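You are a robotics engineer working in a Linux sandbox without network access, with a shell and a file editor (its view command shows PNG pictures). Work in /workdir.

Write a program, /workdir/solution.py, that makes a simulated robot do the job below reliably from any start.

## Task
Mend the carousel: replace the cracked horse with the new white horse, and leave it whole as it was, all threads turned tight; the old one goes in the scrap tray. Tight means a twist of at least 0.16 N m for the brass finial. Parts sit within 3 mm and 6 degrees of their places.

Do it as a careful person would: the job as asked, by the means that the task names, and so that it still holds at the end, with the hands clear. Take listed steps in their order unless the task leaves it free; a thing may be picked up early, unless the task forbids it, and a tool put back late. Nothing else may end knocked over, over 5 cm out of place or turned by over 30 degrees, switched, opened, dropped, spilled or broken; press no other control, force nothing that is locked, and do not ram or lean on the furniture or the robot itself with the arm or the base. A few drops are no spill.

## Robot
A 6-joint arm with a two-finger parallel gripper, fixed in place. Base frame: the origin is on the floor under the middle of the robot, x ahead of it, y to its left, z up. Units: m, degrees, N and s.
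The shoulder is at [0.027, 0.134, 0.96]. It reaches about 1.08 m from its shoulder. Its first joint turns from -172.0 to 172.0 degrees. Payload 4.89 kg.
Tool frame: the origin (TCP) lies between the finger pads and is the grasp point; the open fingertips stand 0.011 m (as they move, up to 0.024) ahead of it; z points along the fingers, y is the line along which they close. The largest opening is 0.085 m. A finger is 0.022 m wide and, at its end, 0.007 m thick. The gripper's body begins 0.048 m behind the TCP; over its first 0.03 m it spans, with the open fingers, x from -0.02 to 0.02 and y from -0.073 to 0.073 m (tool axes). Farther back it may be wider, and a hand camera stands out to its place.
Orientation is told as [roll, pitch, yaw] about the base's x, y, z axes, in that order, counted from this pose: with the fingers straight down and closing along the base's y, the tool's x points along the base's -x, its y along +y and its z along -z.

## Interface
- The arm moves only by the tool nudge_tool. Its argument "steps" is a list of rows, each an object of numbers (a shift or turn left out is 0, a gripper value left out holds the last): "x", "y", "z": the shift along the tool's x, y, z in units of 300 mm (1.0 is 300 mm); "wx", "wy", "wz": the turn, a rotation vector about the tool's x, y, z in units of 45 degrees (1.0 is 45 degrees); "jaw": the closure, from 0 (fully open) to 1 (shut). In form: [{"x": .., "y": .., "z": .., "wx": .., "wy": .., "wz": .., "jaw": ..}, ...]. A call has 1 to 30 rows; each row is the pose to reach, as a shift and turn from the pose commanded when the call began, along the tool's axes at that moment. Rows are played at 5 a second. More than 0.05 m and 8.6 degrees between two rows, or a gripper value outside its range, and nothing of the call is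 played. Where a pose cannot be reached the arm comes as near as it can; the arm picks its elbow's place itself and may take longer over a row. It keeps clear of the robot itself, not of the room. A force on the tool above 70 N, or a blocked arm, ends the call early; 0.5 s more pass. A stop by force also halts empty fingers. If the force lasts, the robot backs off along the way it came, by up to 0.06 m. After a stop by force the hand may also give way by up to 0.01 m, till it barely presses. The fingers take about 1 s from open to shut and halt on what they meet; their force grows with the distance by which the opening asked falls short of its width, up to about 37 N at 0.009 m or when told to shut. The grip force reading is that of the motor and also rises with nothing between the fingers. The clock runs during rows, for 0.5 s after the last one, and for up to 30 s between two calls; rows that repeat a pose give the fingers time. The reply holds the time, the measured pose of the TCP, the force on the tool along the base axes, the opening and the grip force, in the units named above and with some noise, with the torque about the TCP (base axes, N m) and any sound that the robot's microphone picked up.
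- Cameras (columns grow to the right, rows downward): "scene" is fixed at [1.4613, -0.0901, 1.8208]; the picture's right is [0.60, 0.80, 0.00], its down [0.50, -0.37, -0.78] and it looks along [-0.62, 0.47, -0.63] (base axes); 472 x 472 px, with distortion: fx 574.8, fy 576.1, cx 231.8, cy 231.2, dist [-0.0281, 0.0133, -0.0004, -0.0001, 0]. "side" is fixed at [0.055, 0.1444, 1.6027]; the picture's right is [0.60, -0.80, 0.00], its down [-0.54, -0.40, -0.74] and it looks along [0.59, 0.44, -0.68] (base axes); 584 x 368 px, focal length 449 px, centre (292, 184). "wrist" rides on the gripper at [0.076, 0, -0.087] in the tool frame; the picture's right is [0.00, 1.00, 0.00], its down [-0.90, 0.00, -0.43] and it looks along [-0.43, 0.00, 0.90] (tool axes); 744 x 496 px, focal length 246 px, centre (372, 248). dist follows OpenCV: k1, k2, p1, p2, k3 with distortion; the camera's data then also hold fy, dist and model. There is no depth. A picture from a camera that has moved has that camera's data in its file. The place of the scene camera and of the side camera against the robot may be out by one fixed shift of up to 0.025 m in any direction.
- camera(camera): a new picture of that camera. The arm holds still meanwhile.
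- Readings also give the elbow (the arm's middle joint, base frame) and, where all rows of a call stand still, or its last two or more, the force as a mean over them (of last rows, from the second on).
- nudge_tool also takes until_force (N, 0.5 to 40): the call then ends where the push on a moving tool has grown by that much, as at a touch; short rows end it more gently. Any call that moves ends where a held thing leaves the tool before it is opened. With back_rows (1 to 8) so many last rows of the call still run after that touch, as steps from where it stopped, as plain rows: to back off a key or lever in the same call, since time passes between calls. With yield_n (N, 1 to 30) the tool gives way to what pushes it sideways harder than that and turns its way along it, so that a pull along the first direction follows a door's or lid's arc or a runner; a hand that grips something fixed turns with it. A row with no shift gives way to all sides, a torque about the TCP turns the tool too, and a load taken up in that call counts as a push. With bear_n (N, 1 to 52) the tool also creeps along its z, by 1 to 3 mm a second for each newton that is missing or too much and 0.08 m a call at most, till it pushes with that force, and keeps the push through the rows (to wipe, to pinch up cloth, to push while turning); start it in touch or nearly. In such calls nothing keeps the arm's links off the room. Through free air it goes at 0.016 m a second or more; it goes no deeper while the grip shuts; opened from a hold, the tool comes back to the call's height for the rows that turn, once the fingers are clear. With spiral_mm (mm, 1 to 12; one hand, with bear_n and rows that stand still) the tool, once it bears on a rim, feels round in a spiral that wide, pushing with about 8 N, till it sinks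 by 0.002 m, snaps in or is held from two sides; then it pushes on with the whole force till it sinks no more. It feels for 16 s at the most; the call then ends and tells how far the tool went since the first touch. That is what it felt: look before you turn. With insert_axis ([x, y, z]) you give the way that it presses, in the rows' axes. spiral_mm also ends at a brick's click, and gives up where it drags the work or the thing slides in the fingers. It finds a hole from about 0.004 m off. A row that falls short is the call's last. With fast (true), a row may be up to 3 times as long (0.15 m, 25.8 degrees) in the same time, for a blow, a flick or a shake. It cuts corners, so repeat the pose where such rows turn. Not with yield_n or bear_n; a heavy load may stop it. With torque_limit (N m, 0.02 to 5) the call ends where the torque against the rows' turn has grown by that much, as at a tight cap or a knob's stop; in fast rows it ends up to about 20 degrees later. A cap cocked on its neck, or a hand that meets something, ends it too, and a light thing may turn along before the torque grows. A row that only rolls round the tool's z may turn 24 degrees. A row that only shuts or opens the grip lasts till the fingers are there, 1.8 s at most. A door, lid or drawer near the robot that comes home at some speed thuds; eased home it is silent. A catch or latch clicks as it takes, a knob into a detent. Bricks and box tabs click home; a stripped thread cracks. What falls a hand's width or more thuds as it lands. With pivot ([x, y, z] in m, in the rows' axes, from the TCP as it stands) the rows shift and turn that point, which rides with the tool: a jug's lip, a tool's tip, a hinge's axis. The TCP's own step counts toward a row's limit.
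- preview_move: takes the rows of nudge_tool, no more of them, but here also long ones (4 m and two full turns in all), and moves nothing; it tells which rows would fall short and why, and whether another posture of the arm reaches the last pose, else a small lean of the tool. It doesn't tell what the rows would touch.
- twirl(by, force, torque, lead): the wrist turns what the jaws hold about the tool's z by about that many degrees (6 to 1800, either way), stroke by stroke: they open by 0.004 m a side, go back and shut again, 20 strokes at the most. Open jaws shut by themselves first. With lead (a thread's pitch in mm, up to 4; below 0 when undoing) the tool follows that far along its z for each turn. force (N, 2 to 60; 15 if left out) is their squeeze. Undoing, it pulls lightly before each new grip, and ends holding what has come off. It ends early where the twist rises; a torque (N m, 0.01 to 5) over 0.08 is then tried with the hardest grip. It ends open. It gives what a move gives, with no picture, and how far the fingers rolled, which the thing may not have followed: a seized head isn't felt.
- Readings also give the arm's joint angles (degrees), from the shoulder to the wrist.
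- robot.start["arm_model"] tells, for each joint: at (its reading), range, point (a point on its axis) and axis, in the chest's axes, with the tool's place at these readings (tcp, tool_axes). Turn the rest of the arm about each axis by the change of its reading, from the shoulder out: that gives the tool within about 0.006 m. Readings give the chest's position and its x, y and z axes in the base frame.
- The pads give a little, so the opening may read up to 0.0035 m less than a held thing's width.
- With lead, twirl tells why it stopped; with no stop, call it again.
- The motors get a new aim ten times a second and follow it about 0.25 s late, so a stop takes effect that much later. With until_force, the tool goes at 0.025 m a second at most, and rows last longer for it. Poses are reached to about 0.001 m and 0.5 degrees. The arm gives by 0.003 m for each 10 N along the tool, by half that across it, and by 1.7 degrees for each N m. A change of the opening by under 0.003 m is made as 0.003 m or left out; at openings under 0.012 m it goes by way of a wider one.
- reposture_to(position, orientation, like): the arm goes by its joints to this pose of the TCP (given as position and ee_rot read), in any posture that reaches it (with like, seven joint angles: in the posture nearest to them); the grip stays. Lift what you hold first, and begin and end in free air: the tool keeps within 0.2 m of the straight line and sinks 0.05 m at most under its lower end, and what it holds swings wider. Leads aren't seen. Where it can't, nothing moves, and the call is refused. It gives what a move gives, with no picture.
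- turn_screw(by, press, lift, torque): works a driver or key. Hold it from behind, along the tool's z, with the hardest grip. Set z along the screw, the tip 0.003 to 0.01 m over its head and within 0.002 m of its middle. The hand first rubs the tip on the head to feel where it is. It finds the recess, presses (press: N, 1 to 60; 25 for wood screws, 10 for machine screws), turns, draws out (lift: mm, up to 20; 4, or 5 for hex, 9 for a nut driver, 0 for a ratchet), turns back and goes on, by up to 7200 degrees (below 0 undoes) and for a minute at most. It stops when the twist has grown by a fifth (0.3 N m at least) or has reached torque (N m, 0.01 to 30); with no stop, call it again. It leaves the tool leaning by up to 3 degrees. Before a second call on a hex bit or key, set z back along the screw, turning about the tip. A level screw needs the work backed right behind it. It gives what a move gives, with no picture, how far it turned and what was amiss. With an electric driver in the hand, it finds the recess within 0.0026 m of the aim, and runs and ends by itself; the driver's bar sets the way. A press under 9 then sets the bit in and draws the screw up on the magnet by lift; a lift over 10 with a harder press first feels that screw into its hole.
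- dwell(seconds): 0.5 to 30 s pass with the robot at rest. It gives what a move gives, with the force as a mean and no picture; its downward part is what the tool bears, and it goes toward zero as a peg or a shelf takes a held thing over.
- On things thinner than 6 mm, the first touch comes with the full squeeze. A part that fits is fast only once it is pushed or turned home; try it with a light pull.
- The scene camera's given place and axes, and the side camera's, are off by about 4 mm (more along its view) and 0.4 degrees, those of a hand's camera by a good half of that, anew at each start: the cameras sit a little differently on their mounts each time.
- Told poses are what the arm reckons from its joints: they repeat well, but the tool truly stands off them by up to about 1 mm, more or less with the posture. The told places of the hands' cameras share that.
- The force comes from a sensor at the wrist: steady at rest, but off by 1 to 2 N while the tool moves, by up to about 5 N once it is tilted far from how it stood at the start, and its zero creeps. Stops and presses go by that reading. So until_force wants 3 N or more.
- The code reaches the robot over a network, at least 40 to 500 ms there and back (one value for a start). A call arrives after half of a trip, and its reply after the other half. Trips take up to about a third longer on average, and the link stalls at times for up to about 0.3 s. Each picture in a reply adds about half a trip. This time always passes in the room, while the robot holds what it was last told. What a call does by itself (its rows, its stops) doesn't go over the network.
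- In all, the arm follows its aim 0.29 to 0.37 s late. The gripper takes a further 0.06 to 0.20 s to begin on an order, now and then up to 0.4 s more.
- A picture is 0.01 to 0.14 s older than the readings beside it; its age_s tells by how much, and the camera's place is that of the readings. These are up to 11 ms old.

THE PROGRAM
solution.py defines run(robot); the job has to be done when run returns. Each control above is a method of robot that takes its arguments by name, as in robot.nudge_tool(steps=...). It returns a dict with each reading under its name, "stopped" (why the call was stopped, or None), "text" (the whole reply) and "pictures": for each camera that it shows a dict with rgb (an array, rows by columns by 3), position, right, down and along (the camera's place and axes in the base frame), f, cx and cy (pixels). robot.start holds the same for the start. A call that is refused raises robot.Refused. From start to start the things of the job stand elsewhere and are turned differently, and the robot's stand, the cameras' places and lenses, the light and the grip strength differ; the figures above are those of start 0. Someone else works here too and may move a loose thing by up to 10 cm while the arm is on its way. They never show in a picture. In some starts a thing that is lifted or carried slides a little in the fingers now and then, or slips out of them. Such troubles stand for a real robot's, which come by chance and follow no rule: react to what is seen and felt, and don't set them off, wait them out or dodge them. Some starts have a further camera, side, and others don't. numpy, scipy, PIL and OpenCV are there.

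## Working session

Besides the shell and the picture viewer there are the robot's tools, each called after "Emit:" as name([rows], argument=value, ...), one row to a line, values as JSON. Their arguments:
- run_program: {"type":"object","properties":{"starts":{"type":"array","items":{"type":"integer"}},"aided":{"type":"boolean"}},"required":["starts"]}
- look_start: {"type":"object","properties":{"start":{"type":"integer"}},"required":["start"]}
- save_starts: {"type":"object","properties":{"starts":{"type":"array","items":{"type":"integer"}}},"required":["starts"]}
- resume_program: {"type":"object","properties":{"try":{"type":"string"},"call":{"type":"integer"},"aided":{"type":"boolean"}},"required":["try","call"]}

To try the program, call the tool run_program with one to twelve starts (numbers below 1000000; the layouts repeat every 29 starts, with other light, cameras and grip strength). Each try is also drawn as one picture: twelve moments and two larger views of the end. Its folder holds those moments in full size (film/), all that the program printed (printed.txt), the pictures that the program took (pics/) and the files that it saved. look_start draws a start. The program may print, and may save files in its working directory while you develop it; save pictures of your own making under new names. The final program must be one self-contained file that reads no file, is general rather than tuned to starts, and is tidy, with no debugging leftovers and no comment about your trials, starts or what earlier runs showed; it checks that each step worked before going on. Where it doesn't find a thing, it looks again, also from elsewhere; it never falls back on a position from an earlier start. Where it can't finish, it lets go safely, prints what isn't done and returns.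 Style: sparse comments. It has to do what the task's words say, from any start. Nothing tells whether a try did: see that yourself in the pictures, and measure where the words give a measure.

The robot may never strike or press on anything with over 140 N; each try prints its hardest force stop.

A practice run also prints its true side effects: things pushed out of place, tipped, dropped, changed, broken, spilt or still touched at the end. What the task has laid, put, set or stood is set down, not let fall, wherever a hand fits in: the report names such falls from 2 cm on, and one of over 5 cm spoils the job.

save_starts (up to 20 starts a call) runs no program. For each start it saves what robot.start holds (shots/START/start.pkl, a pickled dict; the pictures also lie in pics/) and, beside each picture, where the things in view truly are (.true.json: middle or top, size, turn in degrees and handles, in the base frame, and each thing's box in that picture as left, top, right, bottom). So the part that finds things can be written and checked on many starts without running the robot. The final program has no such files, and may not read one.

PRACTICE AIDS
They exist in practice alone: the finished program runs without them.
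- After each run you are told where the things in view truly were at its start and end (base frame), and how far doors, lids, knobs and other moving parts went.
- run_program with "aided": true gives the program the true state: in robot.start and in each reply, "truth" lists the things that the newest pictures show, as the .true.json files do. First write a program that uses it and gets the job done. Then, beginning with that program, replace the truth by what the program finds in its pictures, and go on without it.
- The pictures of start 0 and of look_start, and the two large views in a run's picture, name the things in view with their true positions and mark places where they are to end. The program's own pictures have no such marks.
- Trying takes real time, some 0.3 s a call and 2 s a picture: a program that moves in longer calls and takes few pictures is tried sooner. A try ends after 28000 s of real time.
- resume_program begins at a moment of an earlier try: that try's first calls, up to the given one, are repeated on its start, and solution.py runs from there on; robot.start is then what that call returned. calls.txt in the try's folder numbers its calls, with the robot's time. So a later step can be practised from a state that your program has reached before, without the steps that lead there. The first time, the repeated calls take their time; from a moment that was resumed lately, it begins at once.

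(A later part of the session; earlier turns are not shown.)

```bash
cd /workdir; cat src/p5_job.py
```

```text
# ---------------------------------------------------------------- handling the parts

CRUISE, CARRY = 1.06, TABLE + 0.064
FINIAL_TCP, HUB_FOOT, POLE_PINCH = 0.0259, 0.0397, 0.086
SWINGS = np.array(sorted(range(-180, 180, 20), key=abs))
NUDGES = 0.0013 * np.vstack([np.zeros((2, 3)), heading(np.array([0, 180, 90, 270])),
                             1.6 * heading(np.array([45, 225, 135, 315]))])


def finial_grip(point, yaw):
    return hand(point + FINIAL_TCP * EZ, yaw)


def hub_grip(point, yaw, tilt=15):
    """The fingertips stay just above the roof."""
    pinch = point + (HUB_FOOT + 0.011 * np.sin(np.radians(abs(tilt)))) * EZ
    pinch += 0.0002 * (tilt - np.clip(tilt, -15, 15)) * heading(yaw)
    return backed(hand(pinch, yaw, tilt), fingertips(HUB_WIDTH))


def pole_grip(horse, swing, tilt):
    return backed(hand(horse(POLE_PINCH * EZ), horse.yaw + 90 + swing, tilt), 0.018)


def low_grips(pinch, yaw, width, floor):
    """Grips with the fingertips on a point just above the floor, closing across that bearing."""
    for side, tilt in ((0, -40), (0, -55), (180, 30), (180, 42), (0, -20), (180, 0), (0, 0), (0, 30), (180, -20),
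                       (180, -40)):
        tool = backed(hand(pinch, yaw + side, tilt), fingertips(width) - 0.009)
        yield raised(tool, max(floor(pinch) + 0.002 - tip_height(tool, width), 0))


def rests(part, point, attitudes, yaw):
    """Poses of the part at rest on the point: each of the attitudes, turned ever farther from the yaw."""
    return [part.resting(point, turned(EZ, yaw + swing) @ R) for R in attitudes for swing in SWINGS]


class Finial(Loose):
    width, balls, marks, middle = FINIAL_WIDTH, FINIAL_BALLS, FINIAL_MARKS, FINIAL_GRIP / 2 * EZ
    footprint, doubt, trust, askews = 0.03, 0.0025, 0.63, (0, 25, -25, 55, -55, 90)
    grip = staticmethod(finial_grip)

    def holds(self, pose, askew, floor):
        return [(tool, self.width) for tool in low_grips(pose(self.middle), pose.course + askew, self.width, floor)]

    def squeezed(self, grasp):
        return Pose(grasp.p - grasp(self.middle)[1] * EY, grasp.R)

    def lying(self):
        """Attitudes in which it stays down."""
        return [self.tipped(123), self.tipped(90)]

    def standing(self):
        """Attitudes in which it stands, or from which it rights itself."""
        return [self.tipped(lean) for lean in (0, 15, 28, 38)]


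class Canopy(Loose):
    width, balls, marks, middle = HUB_WIDTH, CANOPY_BALLS, CANOPY_MARKS, 0.02 * EZ
    footprint, grain = CANOPY_RADIUS + 0.006, 3
    grip = staticmethod(hub_grip)

    def holds(self, pose, askew, floor):
        """By the hub, by the rim from above and below, or by the hem from inside and outside."""
        rim = [backed(hand(0.055 * heading(a) + 0.0112 * EZ, a + 180 + askew, 106) @ upright(0 * EZ, side),
                      fingertips(0.013)) for a in SWINGS for side in (90, -90)]
        hem = [backed(hand(HEM * heading(a) + 0.008 * EZ, a + side, 180), fingertips(0))
               for a in SWINGS for side in (90, -90)]
        hub = [hub_grip(0 * EZ, yaw, tilt) for tilt in (15, 30, -30, 45, -45) for yaw in SWINGS]
        grips = (hub, self.width), (rim, 0.013), (hem, 0.003)
        return [(pose @ tool, width) for tools, width in grips for tool in tools
                if tip_height(pose @ tool, width + 0.014) > floor((pose @ tool).p) + 0.002]

    def lying(self):
        return [self.tipped(145)]

    def standing(self):
        return [self.tipped(0)] + [self.tipped(lean) @ turned(EZ, roll)
                                   for lean in (52, 60) for roll in (0, 30, -30, 60, -60)]


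class Horse(Loose):
    width, balls, marks, middle = POLE_WIDTH, HORSE_BALLS, HORSE_MARKS, 0.06 * EZ
    footprint, trust = 0.04, 0.57
    slides, sways, askews = (3, 6, 10, 13, 17, 21), (-10, -5, 0, 5, 10), (0, 25, -25, 45, -45)
    grip = staticmethod(finial_grip)

    def holds(self, pose, askew, floor):
        """By the top of the pole, or by the peg."""
        body = shell(pose, self.balls[(self.balls[:, 2] > 0.028) & (self.balls[:, 2] < 0.066)])
        return [(tool, self.width) for height in (0.088, 0.003)
                for tool in low_grips(pose(height * EZ), pose.course + askew, self.width, floor)
                if clearance(arm_balls(tool, self.width + 0.014), body) > 0]

    def squeezed(self, grasp):
        """The flat pads turn the pole square to them."""
        pole, pinch = grasp.R[:, 2], 0.015 * EZ
        turn = turned(unit(np.cross(EY, pole)), np.degrees(np.arcsin(pole[1])))
        return Pose(pinch, turn) @ Pose(grasp.p - pinch, grasp.R)

    def lying(self):
        """On its side if the hand allows; else so that it topples onto its side, or as it is."""
        return [leaning(lean, side * roll) for lean, roll in ((80, 90), (90, 90), (90, 50), (90, 130))
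                for side in (1, -1)] + [self.tipped(self.pose.lean)] * (self.pose.lean > 60)


class Bench:
    """The arm, the things on the sideboard, and ways to find, take and place them."""

    def __init__(self, robot):
        self.arm = Arm(robot)
        self.base = Part('carousel', base_model, base_guesses, 90)
        self.block = Part('block', block_model, block_guesses, 90)
        self.tray = Part('tray', tray_model, tray_guesses, 90, 0.45)
        self.canopy = Canopy('canopy', canopy_model, canopy_guesses, 60)
        self.finial = Finial('finial', finial_model, finial_guesses, 0.01, 0.45)
        self.old, self.new = Horse('cracked horse', horse_model), Horse('new horse', horse_model)
        self.centre = self.room = self.socket = self.held = self.grasp = self.span = None
        self.tried, self.astray = [], False

    # ---- what stands where

    def shapes(self, *without):
        """A cloud of points for each of the carousel's upper parts, wherever it is."""
        clouds = {'column': np.vstack([disc(self.centre, 0.019, z) for z in (DECK, 0.145)]),
                  'rod': np.vstack([disc(self.centre, 0.004, z) for z in (0.145, ROD_TOP)]),
                  self.new: np.vstack([disc(self.block.pose.p, 0.03, z) for z in (0.03, 0.107)])}
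        if self.socket is None:
            clouds['horses'] = np.vstack([disc(self.centre, 0.06, z) for z in (DECK, 0.142)])
        else:
            clouds.update({k: shell(socket_pose(self.base.pose, self.socket + k), HORSE_BALLS) for k in (1, 2, 3)})
        clouds.update({part: shell(part.pose, part.balls)
                       for part in (self.canopy, self.finial, self.old, self.new) if part.pose})
        return [cloud for part, cloud in clouds.items() if part not in (self.held, *without)]

    def obstacles(self, *without):
        flats = [slab(part.pose, *size) for part, size in ((self.tray, (TRAY_HALF, TRAY_TOP, TRAY_FLOOR)),
                                                           (self.block, (BLOCK_HALF, BLOCK_TOP, BLOCK_TOP)))
                 if part not in without]
        return np.vstack([self.room.obstacles(), disc(self.centre, CANOPY_RADIUS, DECK), *flats,
                          *self.shapes(*without)])

    def floor(self, points):
        """The heights at which a thing would lie there."""
        height = DECK * (np.linalg.norm((points - self.centre)[..., :2], axis=-1) < CANOPY_RADIUS)
        for part, half, top in ((self.tray, TRAY_HALF, TRAY_FLOOR), (self.block, BLOCK_HALF, BLOCK_TOP)):
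            height = np.where(np.abs(part.pose.inv()(points)[..., :2]).max(-1) < half, top, height)
        return TABLE + height

    def parking(self, part, taken=()):
        """The best free spot for a part: roomy, near the carousel and well back from the front edge."""
        obstacles, room = self.obstacles(part), self.room
        free = room.free(np.vstack([obstacles, *taken]))[::3, ::3] - part.footprint
        costs = 0.04 * room.chart.distance(self.centre) + 0.1 * np.maximum(room.front + 0.2 - room.depth, 0)
        best, spot = -1.0, None
        for xy, margin, cost in zip(room.chart.xy[::3, ::3][free > 0], free[free > 0], costs[::3, ::3][free > 0]):
            point = at_height(xy, TABLE)
            for swing in (0, 30, -30):
                if min(0.025, margin) - cost > best:
                    tool = part.grip(point, outward(point) + swing)
                    space = min(0.025, margin, ease(tool, obstacles, part.width + 0.016))
                    if space > 0.002 and space - cost > best:
                        best, spot = space - cost, (point, outward(point) + swing)
        if spot is None:
            raise Trouble(f'there is no room for the {part.name}')
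        return spot

    def parked(self, part, attitudes, taken=(), count=3):
        """Poses in those attitudes on free spots."""
        points = []
        with suppress(Trouble):
            for _ in range(count):
                points.append(self.parking(part, [*taken, *(disc(point, 0.02, 0) for point in points)])[0])
        return [pose for point in points for pose in rests(part, point, attitudes, self.room.facing + 180)]

    # ---- getting about and looking

    def travel(self, target, opening=None, height=CRUISE):
        arm, way = self.arm, []
        if gap(arm.tool.p, target.p) > 0.02 or not close(Pose(target.p, arm.tool.R), target, 1.0, 45):
            ends = [eased(raised(end, max(height - end.p[2], 0))) for end in (arm.aim, target)]
            way = ends[:1] * 2 + [from_state(state) for state in waypoints(ends, 0.04, 7.4)] + ends[1:]
        if self.room:
            way = [self.room.off_wall(tool, arm_balls(tool, opening or arm.width)) for tool in way]
        arm.go(*way, target, opening=opening)

    def carry(self, target):
        """Takes the held part to the tool pose, no higher than what stands on the way calls for."""
        arm = self.arm
        load = placed(self.grasp, self.held.balls) + (0, 0, 0, 0.012)
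        obstacles = self.obstacles()
        obstacles = obstacles[obstacles[:, 2] < TABLE + 1]
        way, heights = [], []
        for tool in [arm.aim] + [from_state(state) for state in waypoints([arm.aim, target], 0.025, 12)]:
            tool = self.room.off_wall(tool, np.vstack([arm_balls(tool, self.span), placed(tool, load)]))
            balls = np.vstack([arm_balls(tool, self.span) + (0, 0, 0, 0.003), placed(tool, load)])
            sunk = TABLE - (balls[:, 2] - balls[:, 3])[-len(load):].min()
            way.append(tool)
            heights.append(tool.p[2] + np.clip(lift_over(balls, obstacles), sunk + 0.008, sunk + ROD_TOP - 0.005))
        heights = np.array([max(heights[max(k - 1, 0):k + 2]) for k in range(len(way))])
        heights = np.minimum(np.maximum.accumulate(heights), np.maximum.accumulate(heights[::-1])[::-1])
        heights[0], heights[-1] = max(heights[0], way[0].p[2]), max(heights[-1], way[-1].p[2])
        arm.go(*(eased(Pose(at_height(tool.p, z), tool.R)) for tool, z in zip(way, heights)), target, pace=0.03)

    def look(self):
        view = self.arm.look()
        if self.held:
            self.check_grip()
            expected = self.arm.tool @ self.grasp
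            seen = self.held.in_hand(view, expected, self.arm.tool(0.02 * EZ))
            self.held.pose, self.astray = seen or expected, not seen
            self.grasp = self.arm.tool.inv() @ self.held.pose
        return view

    def overviews(self):
        away = outward(self.centre)
        for back, side, z in ((0.12, 0, 1.17), (0.12, 0.18, 1.17), (0.14, -0.18, 1.17), (0.22, 0, 1.26)):
            point = self.centre - back * heading(away) + side * heading(away + 90)
            yield eased(hand(at_height(point, z), outward(point) + 20))

    def search(self, part):
        for stance in self.overviews():
            self.travel(stance, None if self.held else FULL_OPENING)
            view = self.arm.look()
            if part.spot(view, self.centre):
                return view
        raise Lost(f'the {part.name} is not found')

    def sight(self, part, stance, opening=None, height=CRUISE):
        """Goes to the stance that belongs to the part's place, until the part is seen to be there."""
        for _ in range(5):
            before = part.pose
            self.travel(stance(), opening, height)
            view = self.look()
            if not part.spot(view):
                self.search(part)
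            elif gap(part.pose.p, before.p) < 0.008 and abs(wrap(part.pose.yaw - before.yaw)) < 10:
                return view
        raise Trouble(f'the {part.name} does not stay put')

    def close_ups(self, part, point):
        """Pictures of the point from three sides, with the other parts blanked out."""
        others, obstacles, chosen, views = self.obstacles(part), self.obstacles(), [], []

        def blocked(stance):
            return clearance(tagged(np.linspace(stance(CAMERA_AT), point + 0.015 * EZ, 20)[:-2], 0.006), others) < 0

        stances = [backed(hand(point, outward(point) + swing, tilt), distance + 0.04 * part.grain)
                   for distance in (0.07, 0.15, 0.24) for tilt in (10, 30, -10, 45) for swing in SWINGS[:-3]]
        stances = sorted((tool for tool in stances if ease(tool, obstacles, 0.045) > 0.012), key=blocked)
        for alike, stance in product((0.9, 0.96, 0.99), stances):
            side = unit(stance(CAMERA_AT) - point)
            if len(chosen) < 3 and all(side @ unit(other(CAMERA_AT) - point) < alike for other in chosen):
                chosen.append(stance)
        for stance in sorted(chosen, key=lambda tool: abs(to_state(tool)[5] - to_state(self.arm.tool)[5])):
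            self.travel(stance, 0.045)
            views.append(self.look())
            for cloud in self.shapes(part) if part is not self.canopy else ():
                views[-1].hide(cloud)
        return views

    def locate(self, part):
        """Finds a part wherever and however it has come to rest."""
        along, back = heading(self.room.facing + 90), heading(self.room.facing)
        middle = self.centre + ((self.room.front + self.room.back) / 2 - self.centre @ back) * back
        places = [part.pose(part.middle)] + [middle + side * along + depth * back for side, depth in (
            (0.16, 0.1), (0.12, -0.12), (-0.16, -0.08), (-0.1, 0.14), (0.4, 0.08), (0.4, -0.12), (-0.4, -0.12))]
        visited = []
        while places and len(visited) < 14:
            here = at_height(places.pop(0), TABLE + 0.01)
            visited.append(here)
            views = self.close_ups(part, here)
            found = part.sightings(views, here, self.room, self.floor) if len(views) > 1 else []
            if found and found[0].support > 0.35 + 3 * gap(found[0](part.middle), here) / part.grain:
                part.adopt(found[0])
                return
            hints = [pose(part.middle) for pose in found if pose.support > 0.2]
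            places[:0] = [hint for hint in hints if min(gap(hint, place) for place in visited) > 0.015][:1]
        raise Lost(f'the {part.name} is not found')

    # ---- holding

    def check_grip(self):
        if self.arm.width < 0.4 * self.span:
            part, self.held = self.held, None
            part.pose, part.fallen = self.arm.tool @ self.grasp, True
            if part is not self.canopy:
                part.pose = upright(at_height(part.pose(part.middle), TABLE))
            raise Trouble(f'the {part.name} is not in the fingers')

    def grip(self, part, tool, span=None):
        """Closes on the part. Without a span it is the usual grip, whose width is checked."""
        arm = self.arm
        arm.settle(backed(tool, 0.03))
        if arm.touch(tool, 4.0, 0.005):
            arm.go(backed(tool, 0.03))
            raise Trouble(f'the fingers met something on their way to the {part.name}')
        arm.settle(tool)
        arm.jaws(0.0)
        self.held, self.span, self.astray = part, span or part.width, False
        self.grasp = part.squeezed(arm.tool.inv() @ part.pose)
        self.check_grip()
        if not span and abs(arm.width - part.width) > 0.0028:
            part.fallen = True
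            self.release()
            raise Trouble(f'the {part.name} is not gripped properly')

    def release(self):
        arm, part = self.arm, self.held
        part.pose, self.held = arm.tool @ self.grasp, None
        arm.jaws(max(arm.width, self.span) + 0.014)
        arm.go(eased(backed(arm.tool, 0.03 if self.span == part.width else 0.06)), pace=0.015)

    def tool_for(self, place):
        return place @ self.grasp.inv()

    def plan(self, part, pose, goals, askew=0, least=0.002):
        """A grip and its span with which the part, lying in that pose, can be taken to one of the goals."""
        obstacles = self.obstacles(part)
        holds = [(part.squeezed(tool.inv() @ pose).inv(), tool, span)
                 for tool, span in part.holds(pose, askew, self.floor)
                 if ease(tool, obstacles, span + 0.014) > least
                 and ease(backed(tool, 0.03), obstacles, span + 0.014) > max(least, 0)
                 and not any(close(tool, other, 0.004, 10) for other in self.tried)]
        return next(((tool, span) for goal, (hold, tool, span) in product(goals, holds)
                     if ease(goal @ hold, obstacles, span + 0.014) > 0.007), None)

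    def stops(self, part, goals):
        """Ways to lay the part down from which it can be taken to one of the goals."""
        return (stop for stop in self.parked(part, part.lying()) if self.plan(part, stop, goals))

    def pick_up(self, part, goals):
        hold = self.plan(part, part.pose, goals)
        if not hold:
            choices = goals + list(self.stops(part, goals)), self.parked(part, part.lying(), count=8)
            plans = (self.plan(part, part.pose, aims, askew, least)
                     for least, aims, askew in product((0.002, -0.006), choices, part.askews))
            hold = next(filter(None, plans), None)
        if not hold:
            raise Lost(f'the {part.name} lies where the fingers cannot get at it')
        tool, span = hold
        self.tried.append(tool)
        self.travel(backed(tool, 0.03), span + 0.014)
        self.grip(part, tool, span)
        self.arm.go(raised(self.arm.tool, 0.012), pace=0.006)
        self.tried.pop()

    def reachable(self, goals):
        """The first goal at which the held part can be set down, or else a stop on the way there, or any spot."""
        part, obstacles = self.held, self.obstacles()

        def choices():
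            yield from goals
            yield from self.stops(part, goals)
            yield from self.parked(part, part.lying(), count=8)

        for goal in choices():
            if ease(self.tool_for(goal), obstacles, self.span + 0.014) > 0.003:
                return goal
        raise Trouble(f'there is no way to set the {part.name} down')

    def lay(self, goal):
        """Sets the held part down; the fingertips stay off the floor."""
        arm = self.arm
        self.carry(self.tool_for(raised(goal, 0.025)))
        self.look()
        tool = self.tool_for(goal)
        leeway = tip_height(tool, self.span + 0.014) - self.floor(tool.p) - 0.002
        arm.go(raised(tool, 0.014), pace=0.02)
        if not arm.touch(raised(tool, -min(leeway, 0.014))) and leeway > 0.014 and goal.lean < 10:
            raise Trouble(f'the {self.held.name} found nothing to rest on')
        self.check_grip()
        self.release()

    def stand(self, part, taken=()):
        """Sees to it that the finial or the canopy stands free on the sideboard; gives the yaw to take it with."""
        part.fallen = True
        for _ in range(6):
            if not self.held:
                self.locate(part)
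                pose, obstacles = part.pose, self.obstacles(part)
                for yaw in outward(pose.p) + np.array([0, 30, -30]):
                    if pose.lean < 12 / part.grain and pose.p[2] < TABLE + 0.003 \
                            and ease(part.grip(pose.p, yaw), obstacles, 0.045) > 0.002:
                        part.pose, part.fallen = upright(at_height(pose.p, TABLE), pose.yaw), False
                        return yaw
            goals = self.parked(part, part.standing(), taken)
            if not self.held:
                self.pick_up(part, goals)
            self.lay(self.reachable(goals))
        raise Lost(f'the {part.name} does not stand up')

    def seat(self, place, depth, holder):
        """Lowers the held part by depth into place(), feeling round where it lands on the rim."""
        arm, part = self.arm, self.held
        for nudge in NUDGES:
            arm.settle(raised(self.tool_for(Pose(place().p + nudge, place().R)), depth + 0.003))
            rest = arm.feel()
            for _ in range(4):
                arm.touch(raised(self.tool_for(Pose(place().p + nudge, place().R)), -0.004))
                push = at_height(arm.feel() - rest, 0)
                self.check_grip()
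                if (arm.tool @ self.grasp).p[2] > place().p[2] + 0.0015:
                    self.look()
                left = (arm.tool @ self.grasp).p[2] - place().p[2]
                if left < (0.0015 if depth < 0.02 else 0.003):
                    return
                if left > depth - 0.003:
                    break
                nudge = nudge + 0.0005 * unit(push)
                arm.go(raised(self.tool_for(Pose(place().p + nudge, place().R)), left + 0.001), pace=0.005)
            arm.go(raised(arm.aim, depth + 0.005 - left), pace=0.01)
            holder.spot(self.look())
            if self.astray:
                raise Trouble(f'the {part.name} has shifted in the fingers')
        raise Trouble(f'the {part.name} does not go in')
```

```bash
cd /workdir; cat src/p0_head.py src/p1_geom.py
```

```text
"""Mend the carousel: swap the cracked horse for the new one and close it up again.

Every part is located by fitting a small 3D edge model to pictures of the hand camera.
Each step is checked by sight or touch and repeated if it did not work.
"""
from contextlib import suppress
from copy import copy
from itertools import product, takewhile

import cv2
import numpy as np
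from scipy.spatial.transform import Rotation

MM = 0.001
EX, EY, EZ = np.eye(3)


# ---------------------------------------------------------------- geometry

def unit(v):
    return v / np.maximum(np.linalg.norm(v, axis=-1, keepdims=True), 1e-12)


def wrap(angle, period=360.0):
    return (angle + period / 2) % period - period / 2


def turned(axis, degrees):
    return Rotation.from_rotvec(np.radians(degrees) * np.asarray(axis, float)).as_matrix()


def heading(degrees):
    a = np.radians(degrees)
    return np.stack([np.cos(a), np.sin(a), np.zeros_like(a)], -1)


def bearing(v):
    return float(np.degrees(np.arctan2(v[1], v[0])))


def gap(a, b):
    """Distance as seen from above."""
    return float(np.hypot(a[0] - b[0], a[1] - b[1]))


def at_height(p, z):
    return np.array([p[0], p[1], z], float)


class Pose:
    def __init__(self, p, R=None):
        self.p = np.array(p, float)
        self.R = np.eye(3) if R is None else R

    def __call__(self, points):
        return self.p + np.asarray(points) @ self.R.T

    def __matmul__(self, other):
        return Pose(self(other.p), self.R @ other.R)

    def inv(self):
        return Pose(-self.R.T @ self.p, self.R.T)

    @property
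    def yaw(self):
        return bearing(self.R[:, 0])

    @property
    def lean(self):
        return float(np.degrees(np.arccos(np.clip(self.R[2, 2], -1, 1))))

    @property
    def course(self):
        """The bearing towards which it leans."""
        return bearing(self.R[:, 2])


def upright(p, yaw=0.0):
    return Pose(p, turned(EZ, yaw))


def leaning(lean, roll=0.0):
    """An attitude: rolled about its own z, then tipped over towards x."""
    return turned(EY, lean) @ turned(EZ, roll)


def raised(pose, by):
    return Pose(pose.p + by * EZ, pose.R)


def between(start, end):
    """The shift (m) and turn (degrees) from one pose to the other, in the first one's axes."""
    local = start.inv() @ end
    return np.r_[local.p, Rotation.from_matrix(local.R).as_rotvec(degrees=True)]


def moved(pose, move):
    return pose @ Pose(move[:3], turned(move[3:], 1))


def close(a, b, distance, angle):
    miss = between(a, b)
    return np.linalg.norm(miss[:3]) < distance and np.linalg.norm(miss[3:]) < angle


# ---------------------------------------------------------------- pictures

class View:
    """A picture with its camera. The hand camera's mount is a shared 6-vector of corrections."""

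    def __init__(self, picture, opening=None, mount=None, balance=1.0):
        self.rgb = cv2.GaussianBlur(np.float32(picture['rgb'] * balance), (0, 0), 0.6)
        self.told_eye = np.array(picture['position'], float)
        self.told_axes = np.array([picture[k] for k in ('right', 'down', 'along')], float)
        self.f = np.array([picture['f'], picture.get('fy') or picture['f']], float)
        self.centre = np.array([picture['cx'], picture['cy']], float) - 0.5
        self.dist = picture.get('dist')
        self.mount = np.zeros(6) if mount is None else mount
        self.clear = np.ones(self.rgb.shape[:2], np.uint8)
        if opening is not None:
            self.hide_gripper(opening)

    @property
    def eye(self):
        return self.told_eye + self.mount[:3] @ self.told_axes

    @property
    def axes(self):
        return Rotation.from_rotvec(self.mount[3:]).as_matrix() @ self.told_axes

    def hide_gripper(self, opening):
        tool = Pose(-CAMERA_AXES @ CAMERA_AT, CAMERA_AXES)
        tip, half = fingertips(opening), opening / 2
        height, width = self.clear.shape
        for side in (-1, 1):
            corners = tool([(-0.011, side * half, -0.02), (-0.011, side * half, tip),
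                            (0.011, side * half, tip), (0.011, side * (half + 0.009), tip),
                            (0.011, side * (half + 0.03), -0.02)])
            corners = corners - self.mount[:3]
            uv = self.centre + self.f * corners[:, :2] / corners[:, 2:]
            outline = np.vstack([uv, [uv[-1, 0] + side * 0.3 * width, height], [uv[0, 0], height]])
            outline[2:5, 1] -= 3
            cv2.fillPoly(self.clear, [np.round(outline).astype(np.int32)], 0)
        self.clear[int(0.81 * height):] = 0

    def hide(self, points):
        if ((points - self.eye) @ self.axes[2]).min() > 0.005:
            pixels = np.int32(np.clip(self.project(points), -9999, 9999))
            cv2.fillConvexPoly(self.clear, cv2.convexHull(pixels), 0)

    def project(self, points):
        local = (np.asarray(points) - self.eye) @ self.axes.T
        xy = local[..., :2] / np.maximum(local[..., 2:], 1e-4)
        if self.dist is not None:
            rr = np.minimum((xy ** 2).sum(-1, keepdims=True), 1.0)
            xy = xy * (1 + rr * (self.dist[0] + rr * self.dist[1]))
        return self.centre + self.f * xy

    def sample(self, uv):
        """Colours at these pixels, and whether each is in plain sight."""
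        shape = uv.shape[:-1]
        flat = np.clip(uv.reshape(-1, 2), -9, 9999).astype(np.float32)
        count = len(flat)
        grid = np.resize(flat, (count // 1024 + 1, 1024, 2))
        rgb = cv2.remap(self.rgb, grid, None, cv2.INTER_LINEAR, borderMode=cv2.BORDER_REPLICATE)
        seen = cv2.remap(self.clear, grid, None, cv2.INTER_NEAREST)
        return (rgb.reshape(-1, rgb.shape[2])[:count].reshape(*shape, -1),
                seen.reshape(-1)[:count].reshape(shape) > 0)

    def colours(self, points):
        return self.sample(self.project(points))


CAMERA_AT = np.array([0.0757, 0.0, -0.0863])
CAMERA_AXES = unit(np.array([[0, 1, 0], [-0.9028, 0, -0.4301], [-0.4301, 0, 0.9028]]))


def fingertips(opening):
    """How far the fingertips stand ahead of the TCP."""
    return float(np.sqrt(0.057 ** 2 - (opening / 2 - 0.0053) ** 2) - 0.0325)


# ---------------------------------------------------------------- edge models
# A model maps the eye (in the part's frame) to rows of: point, tangent, outward direction and
# the colour channel that falls on the way out (zero: any change of colour).

RED, WARM, BLUE = (1, -1, 0), (1, 0, -1), (-1, 0, 1)
PALE, DARK, ANY = (0.33, 0.33, 0.33), (-0.33, -0.33, -0.33), (0, 0, 0)


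def edges(points, tangent, outward, channel):
    points = np.atleast_2d(points)
    return np.hstack([np.broadcast_to(np.asarray(a, float), points.shape)
                      for a in (points, tangent, outward, channel)])


def line(a, b, outward, channel, count):
    a, b = np.asarray(a, float), np.asarray(b, float)
    steps = (np.arange(count)[:, None] + 0.5) / count
    return edges(a + steps * (b - a), unit(b - a), outward, channel)


def arc(radius, z, channel, angles, outward=None):
    out = heading(angles)
    return edges(radius * out + z * EZ, heading(angles + 90), out if outward is None else outward, channel)


def half_round(eye, far, count, spread=80):
    return bearing(eye) + 180 * far + np.linspace(-spread, spread, count)


def post(eye, foot, radius, low, high, channel, count):
    """The two flanks of an upright cylinder."""
    foot = np.asarray(foot, float)
    towards = unit(at_height(eye - foot, 0))
    inset = min(radius / max(gap(eye, foot), 1e-6), 1.0)
    rows = []
    for side in (-1, 1):
        out = side * np.cross(EZ, towards) * np.sqrt(1 - inset ** 2) + towards * inset
        rows.append(line(foot + radius * out + low * EZ, foot + radius * out + high * EZ, out, channel, count))
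    return np.vstack(rows)


def box(eye, centre, half, low, high, channel, count, yaw=0.0):
    """The outline of a square prism seen from above."""
    rows = []
    normals = heading(yaw + 90.0 * np.arange(4))
    facing = normals @ (eye - centre) > half
    for k, out in enumerate(normals):
        side = np.cross(EZ, out)
        middle = centre + half * out + (low if facing[k] else high) * EZ
        rows.append(line(middle - 0.85 * half * side, middle + 0.85 * half * side,
                         -EZ + out if facing[k] else out, channel, count))
        if facing[k] != facing[(k + 1) % 4]:
            corner = centre + half * (out + side)
            rows.append(line(corner + low * EZ, corner + high * EZ, out + side, channel, 2))
    return np.vstack(rows)


def find_edges(view, rows, pose, reach):
    """Searches across each model edge; gives the points, the pixels found, normals and flags."""
    points = pose(rows[:, :3])
    uv = view.project(points)
    along = unit(view.project(points + 1e-4 * rows[:, 3:6] @ pose.R.T) - uv)
    normal = along[:, ::-1] * (1, -1)
    outward = view.project(points + 1e-4 * rows[:, 6:9] @ pose.R.T) - uv
    normal *= np.where((normal * outward).sum(1) < 0, -1.0, 1.0)[:, None]
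    offsets = np.arange(-reach - 1, reach + 1.01, 0.5)
    grid = uv[:, None, None] + offsets[:, None, None] * normal[:, None, None] \
        + np.array([-1.0, 0.0, 1.0])[:, None] * along[:, None, None]
    rgb, seen = view.sample(grid)
    profile = rgb.mean(2)
    fall = profile[:, :-2] - profile[:, 2:]
    channel = rows[:, 9:]
    fall = np.where(channel.any(1)[:, None], np.einsum('nkc,nc->nk', fall, channel),
                    np.linalg.norm(fall, axis=2) * 0.6)
    inner, offsets = fall[:, 1:-1], offsets[2:-2]
    peak = (inner >= fall[:, :-2]) & (inner > fall[:, 2:]) & (inner > 3.5)
    best = np.argmax(peak * np.sqrt(np.abs(inner)) * np.exp(-0.7 * (offsets / reach) ** 2), 1)
    n = np.arange(len(rows))
    before, top, after = fall[n, best], fall[n, best + 1], fall[n, best + 2]
    shift = offsets[best] + 0.25 * (before - after) / np.minimum(before - 2 * top + after, -1e-6)
    visible = seen[:, seen.shape[1] // 2, 1]
    return points, uv + np.where(peak[n, best], shift, 0)[:, None] * normal, normal, \
        peak[n, best] & visible, visible


def fit(model, views, guess, slack, reaches=(6, 4, 3, 2, 2), mount_slack=None):
    """Fits a part's pose to the pictures. slack: prior spread in x, y, z (m), lean and yaw (deg).

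    With mount_slack the camera mount is refined too. The pose gets .support, the share of
    the model's visible edges that were found.
    """
    sigma = np.r_[slack[:3], np.radians([slack[3], slack[3], slack[4]]),
                  np.zeros(6) if mount_slack is None else mount_slack]
    pose, mount = Pose(guess.p, guess.R), views[0].mount
    for reach in reaches:
        found = [(view, rows := model(pose.inv()(view.eye)), *find_edges(view, rows, pose, reach)[1:])
                 for view in views]
        for scale in (reach / 2, reach / 4, reach / 4):
            drift = np.r_[pose.p - guess.p, Rotation.from_matrix(pose.R @ guess.R.T).as_rotvec(), mount]
            H, g, support = np.eye(12), -drift / np.maximum(sigma, 1e-9) * (sigma > 0), []
            for view, rows, target, normal, ok, visible in found:
                points = pose(rows[ok, :3])
                local = (points - view.eye) @ view.axes.T
                miss = ((target[ok] - view.project(points)) * normal[ok]).sum(1)
                pull = normal[ok] * view.f / local[:, 2:]
                pull = np.c_[pull, -(pull * local[:, :2]).sum(1) / local[:, 2]]
                world = pull @ view.axes
                J = np.c_[world, np.cross(points - pose.p, world), -pull, np.cross(local, pull)] * sigma
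                weight = 1 / (1 + (miss / scale) ** 2) ** 2
                H += (J.T * weight) @ J
                g += (J.T * weight) @ miss
                support.append((np.abs(miss) < 0.9).sum() / max(visible.sum(), 0.3 * len(rows)))
            step = np.linalg.solve(H, g) * sigma
            pose = Pose(pose.p + step[:3], Rotation.from_rotvec(step[3:6]).as_matrix() @ pose.R)
            mount += step[6:]
    pose.support = float(np.median(support))
    return pose
```

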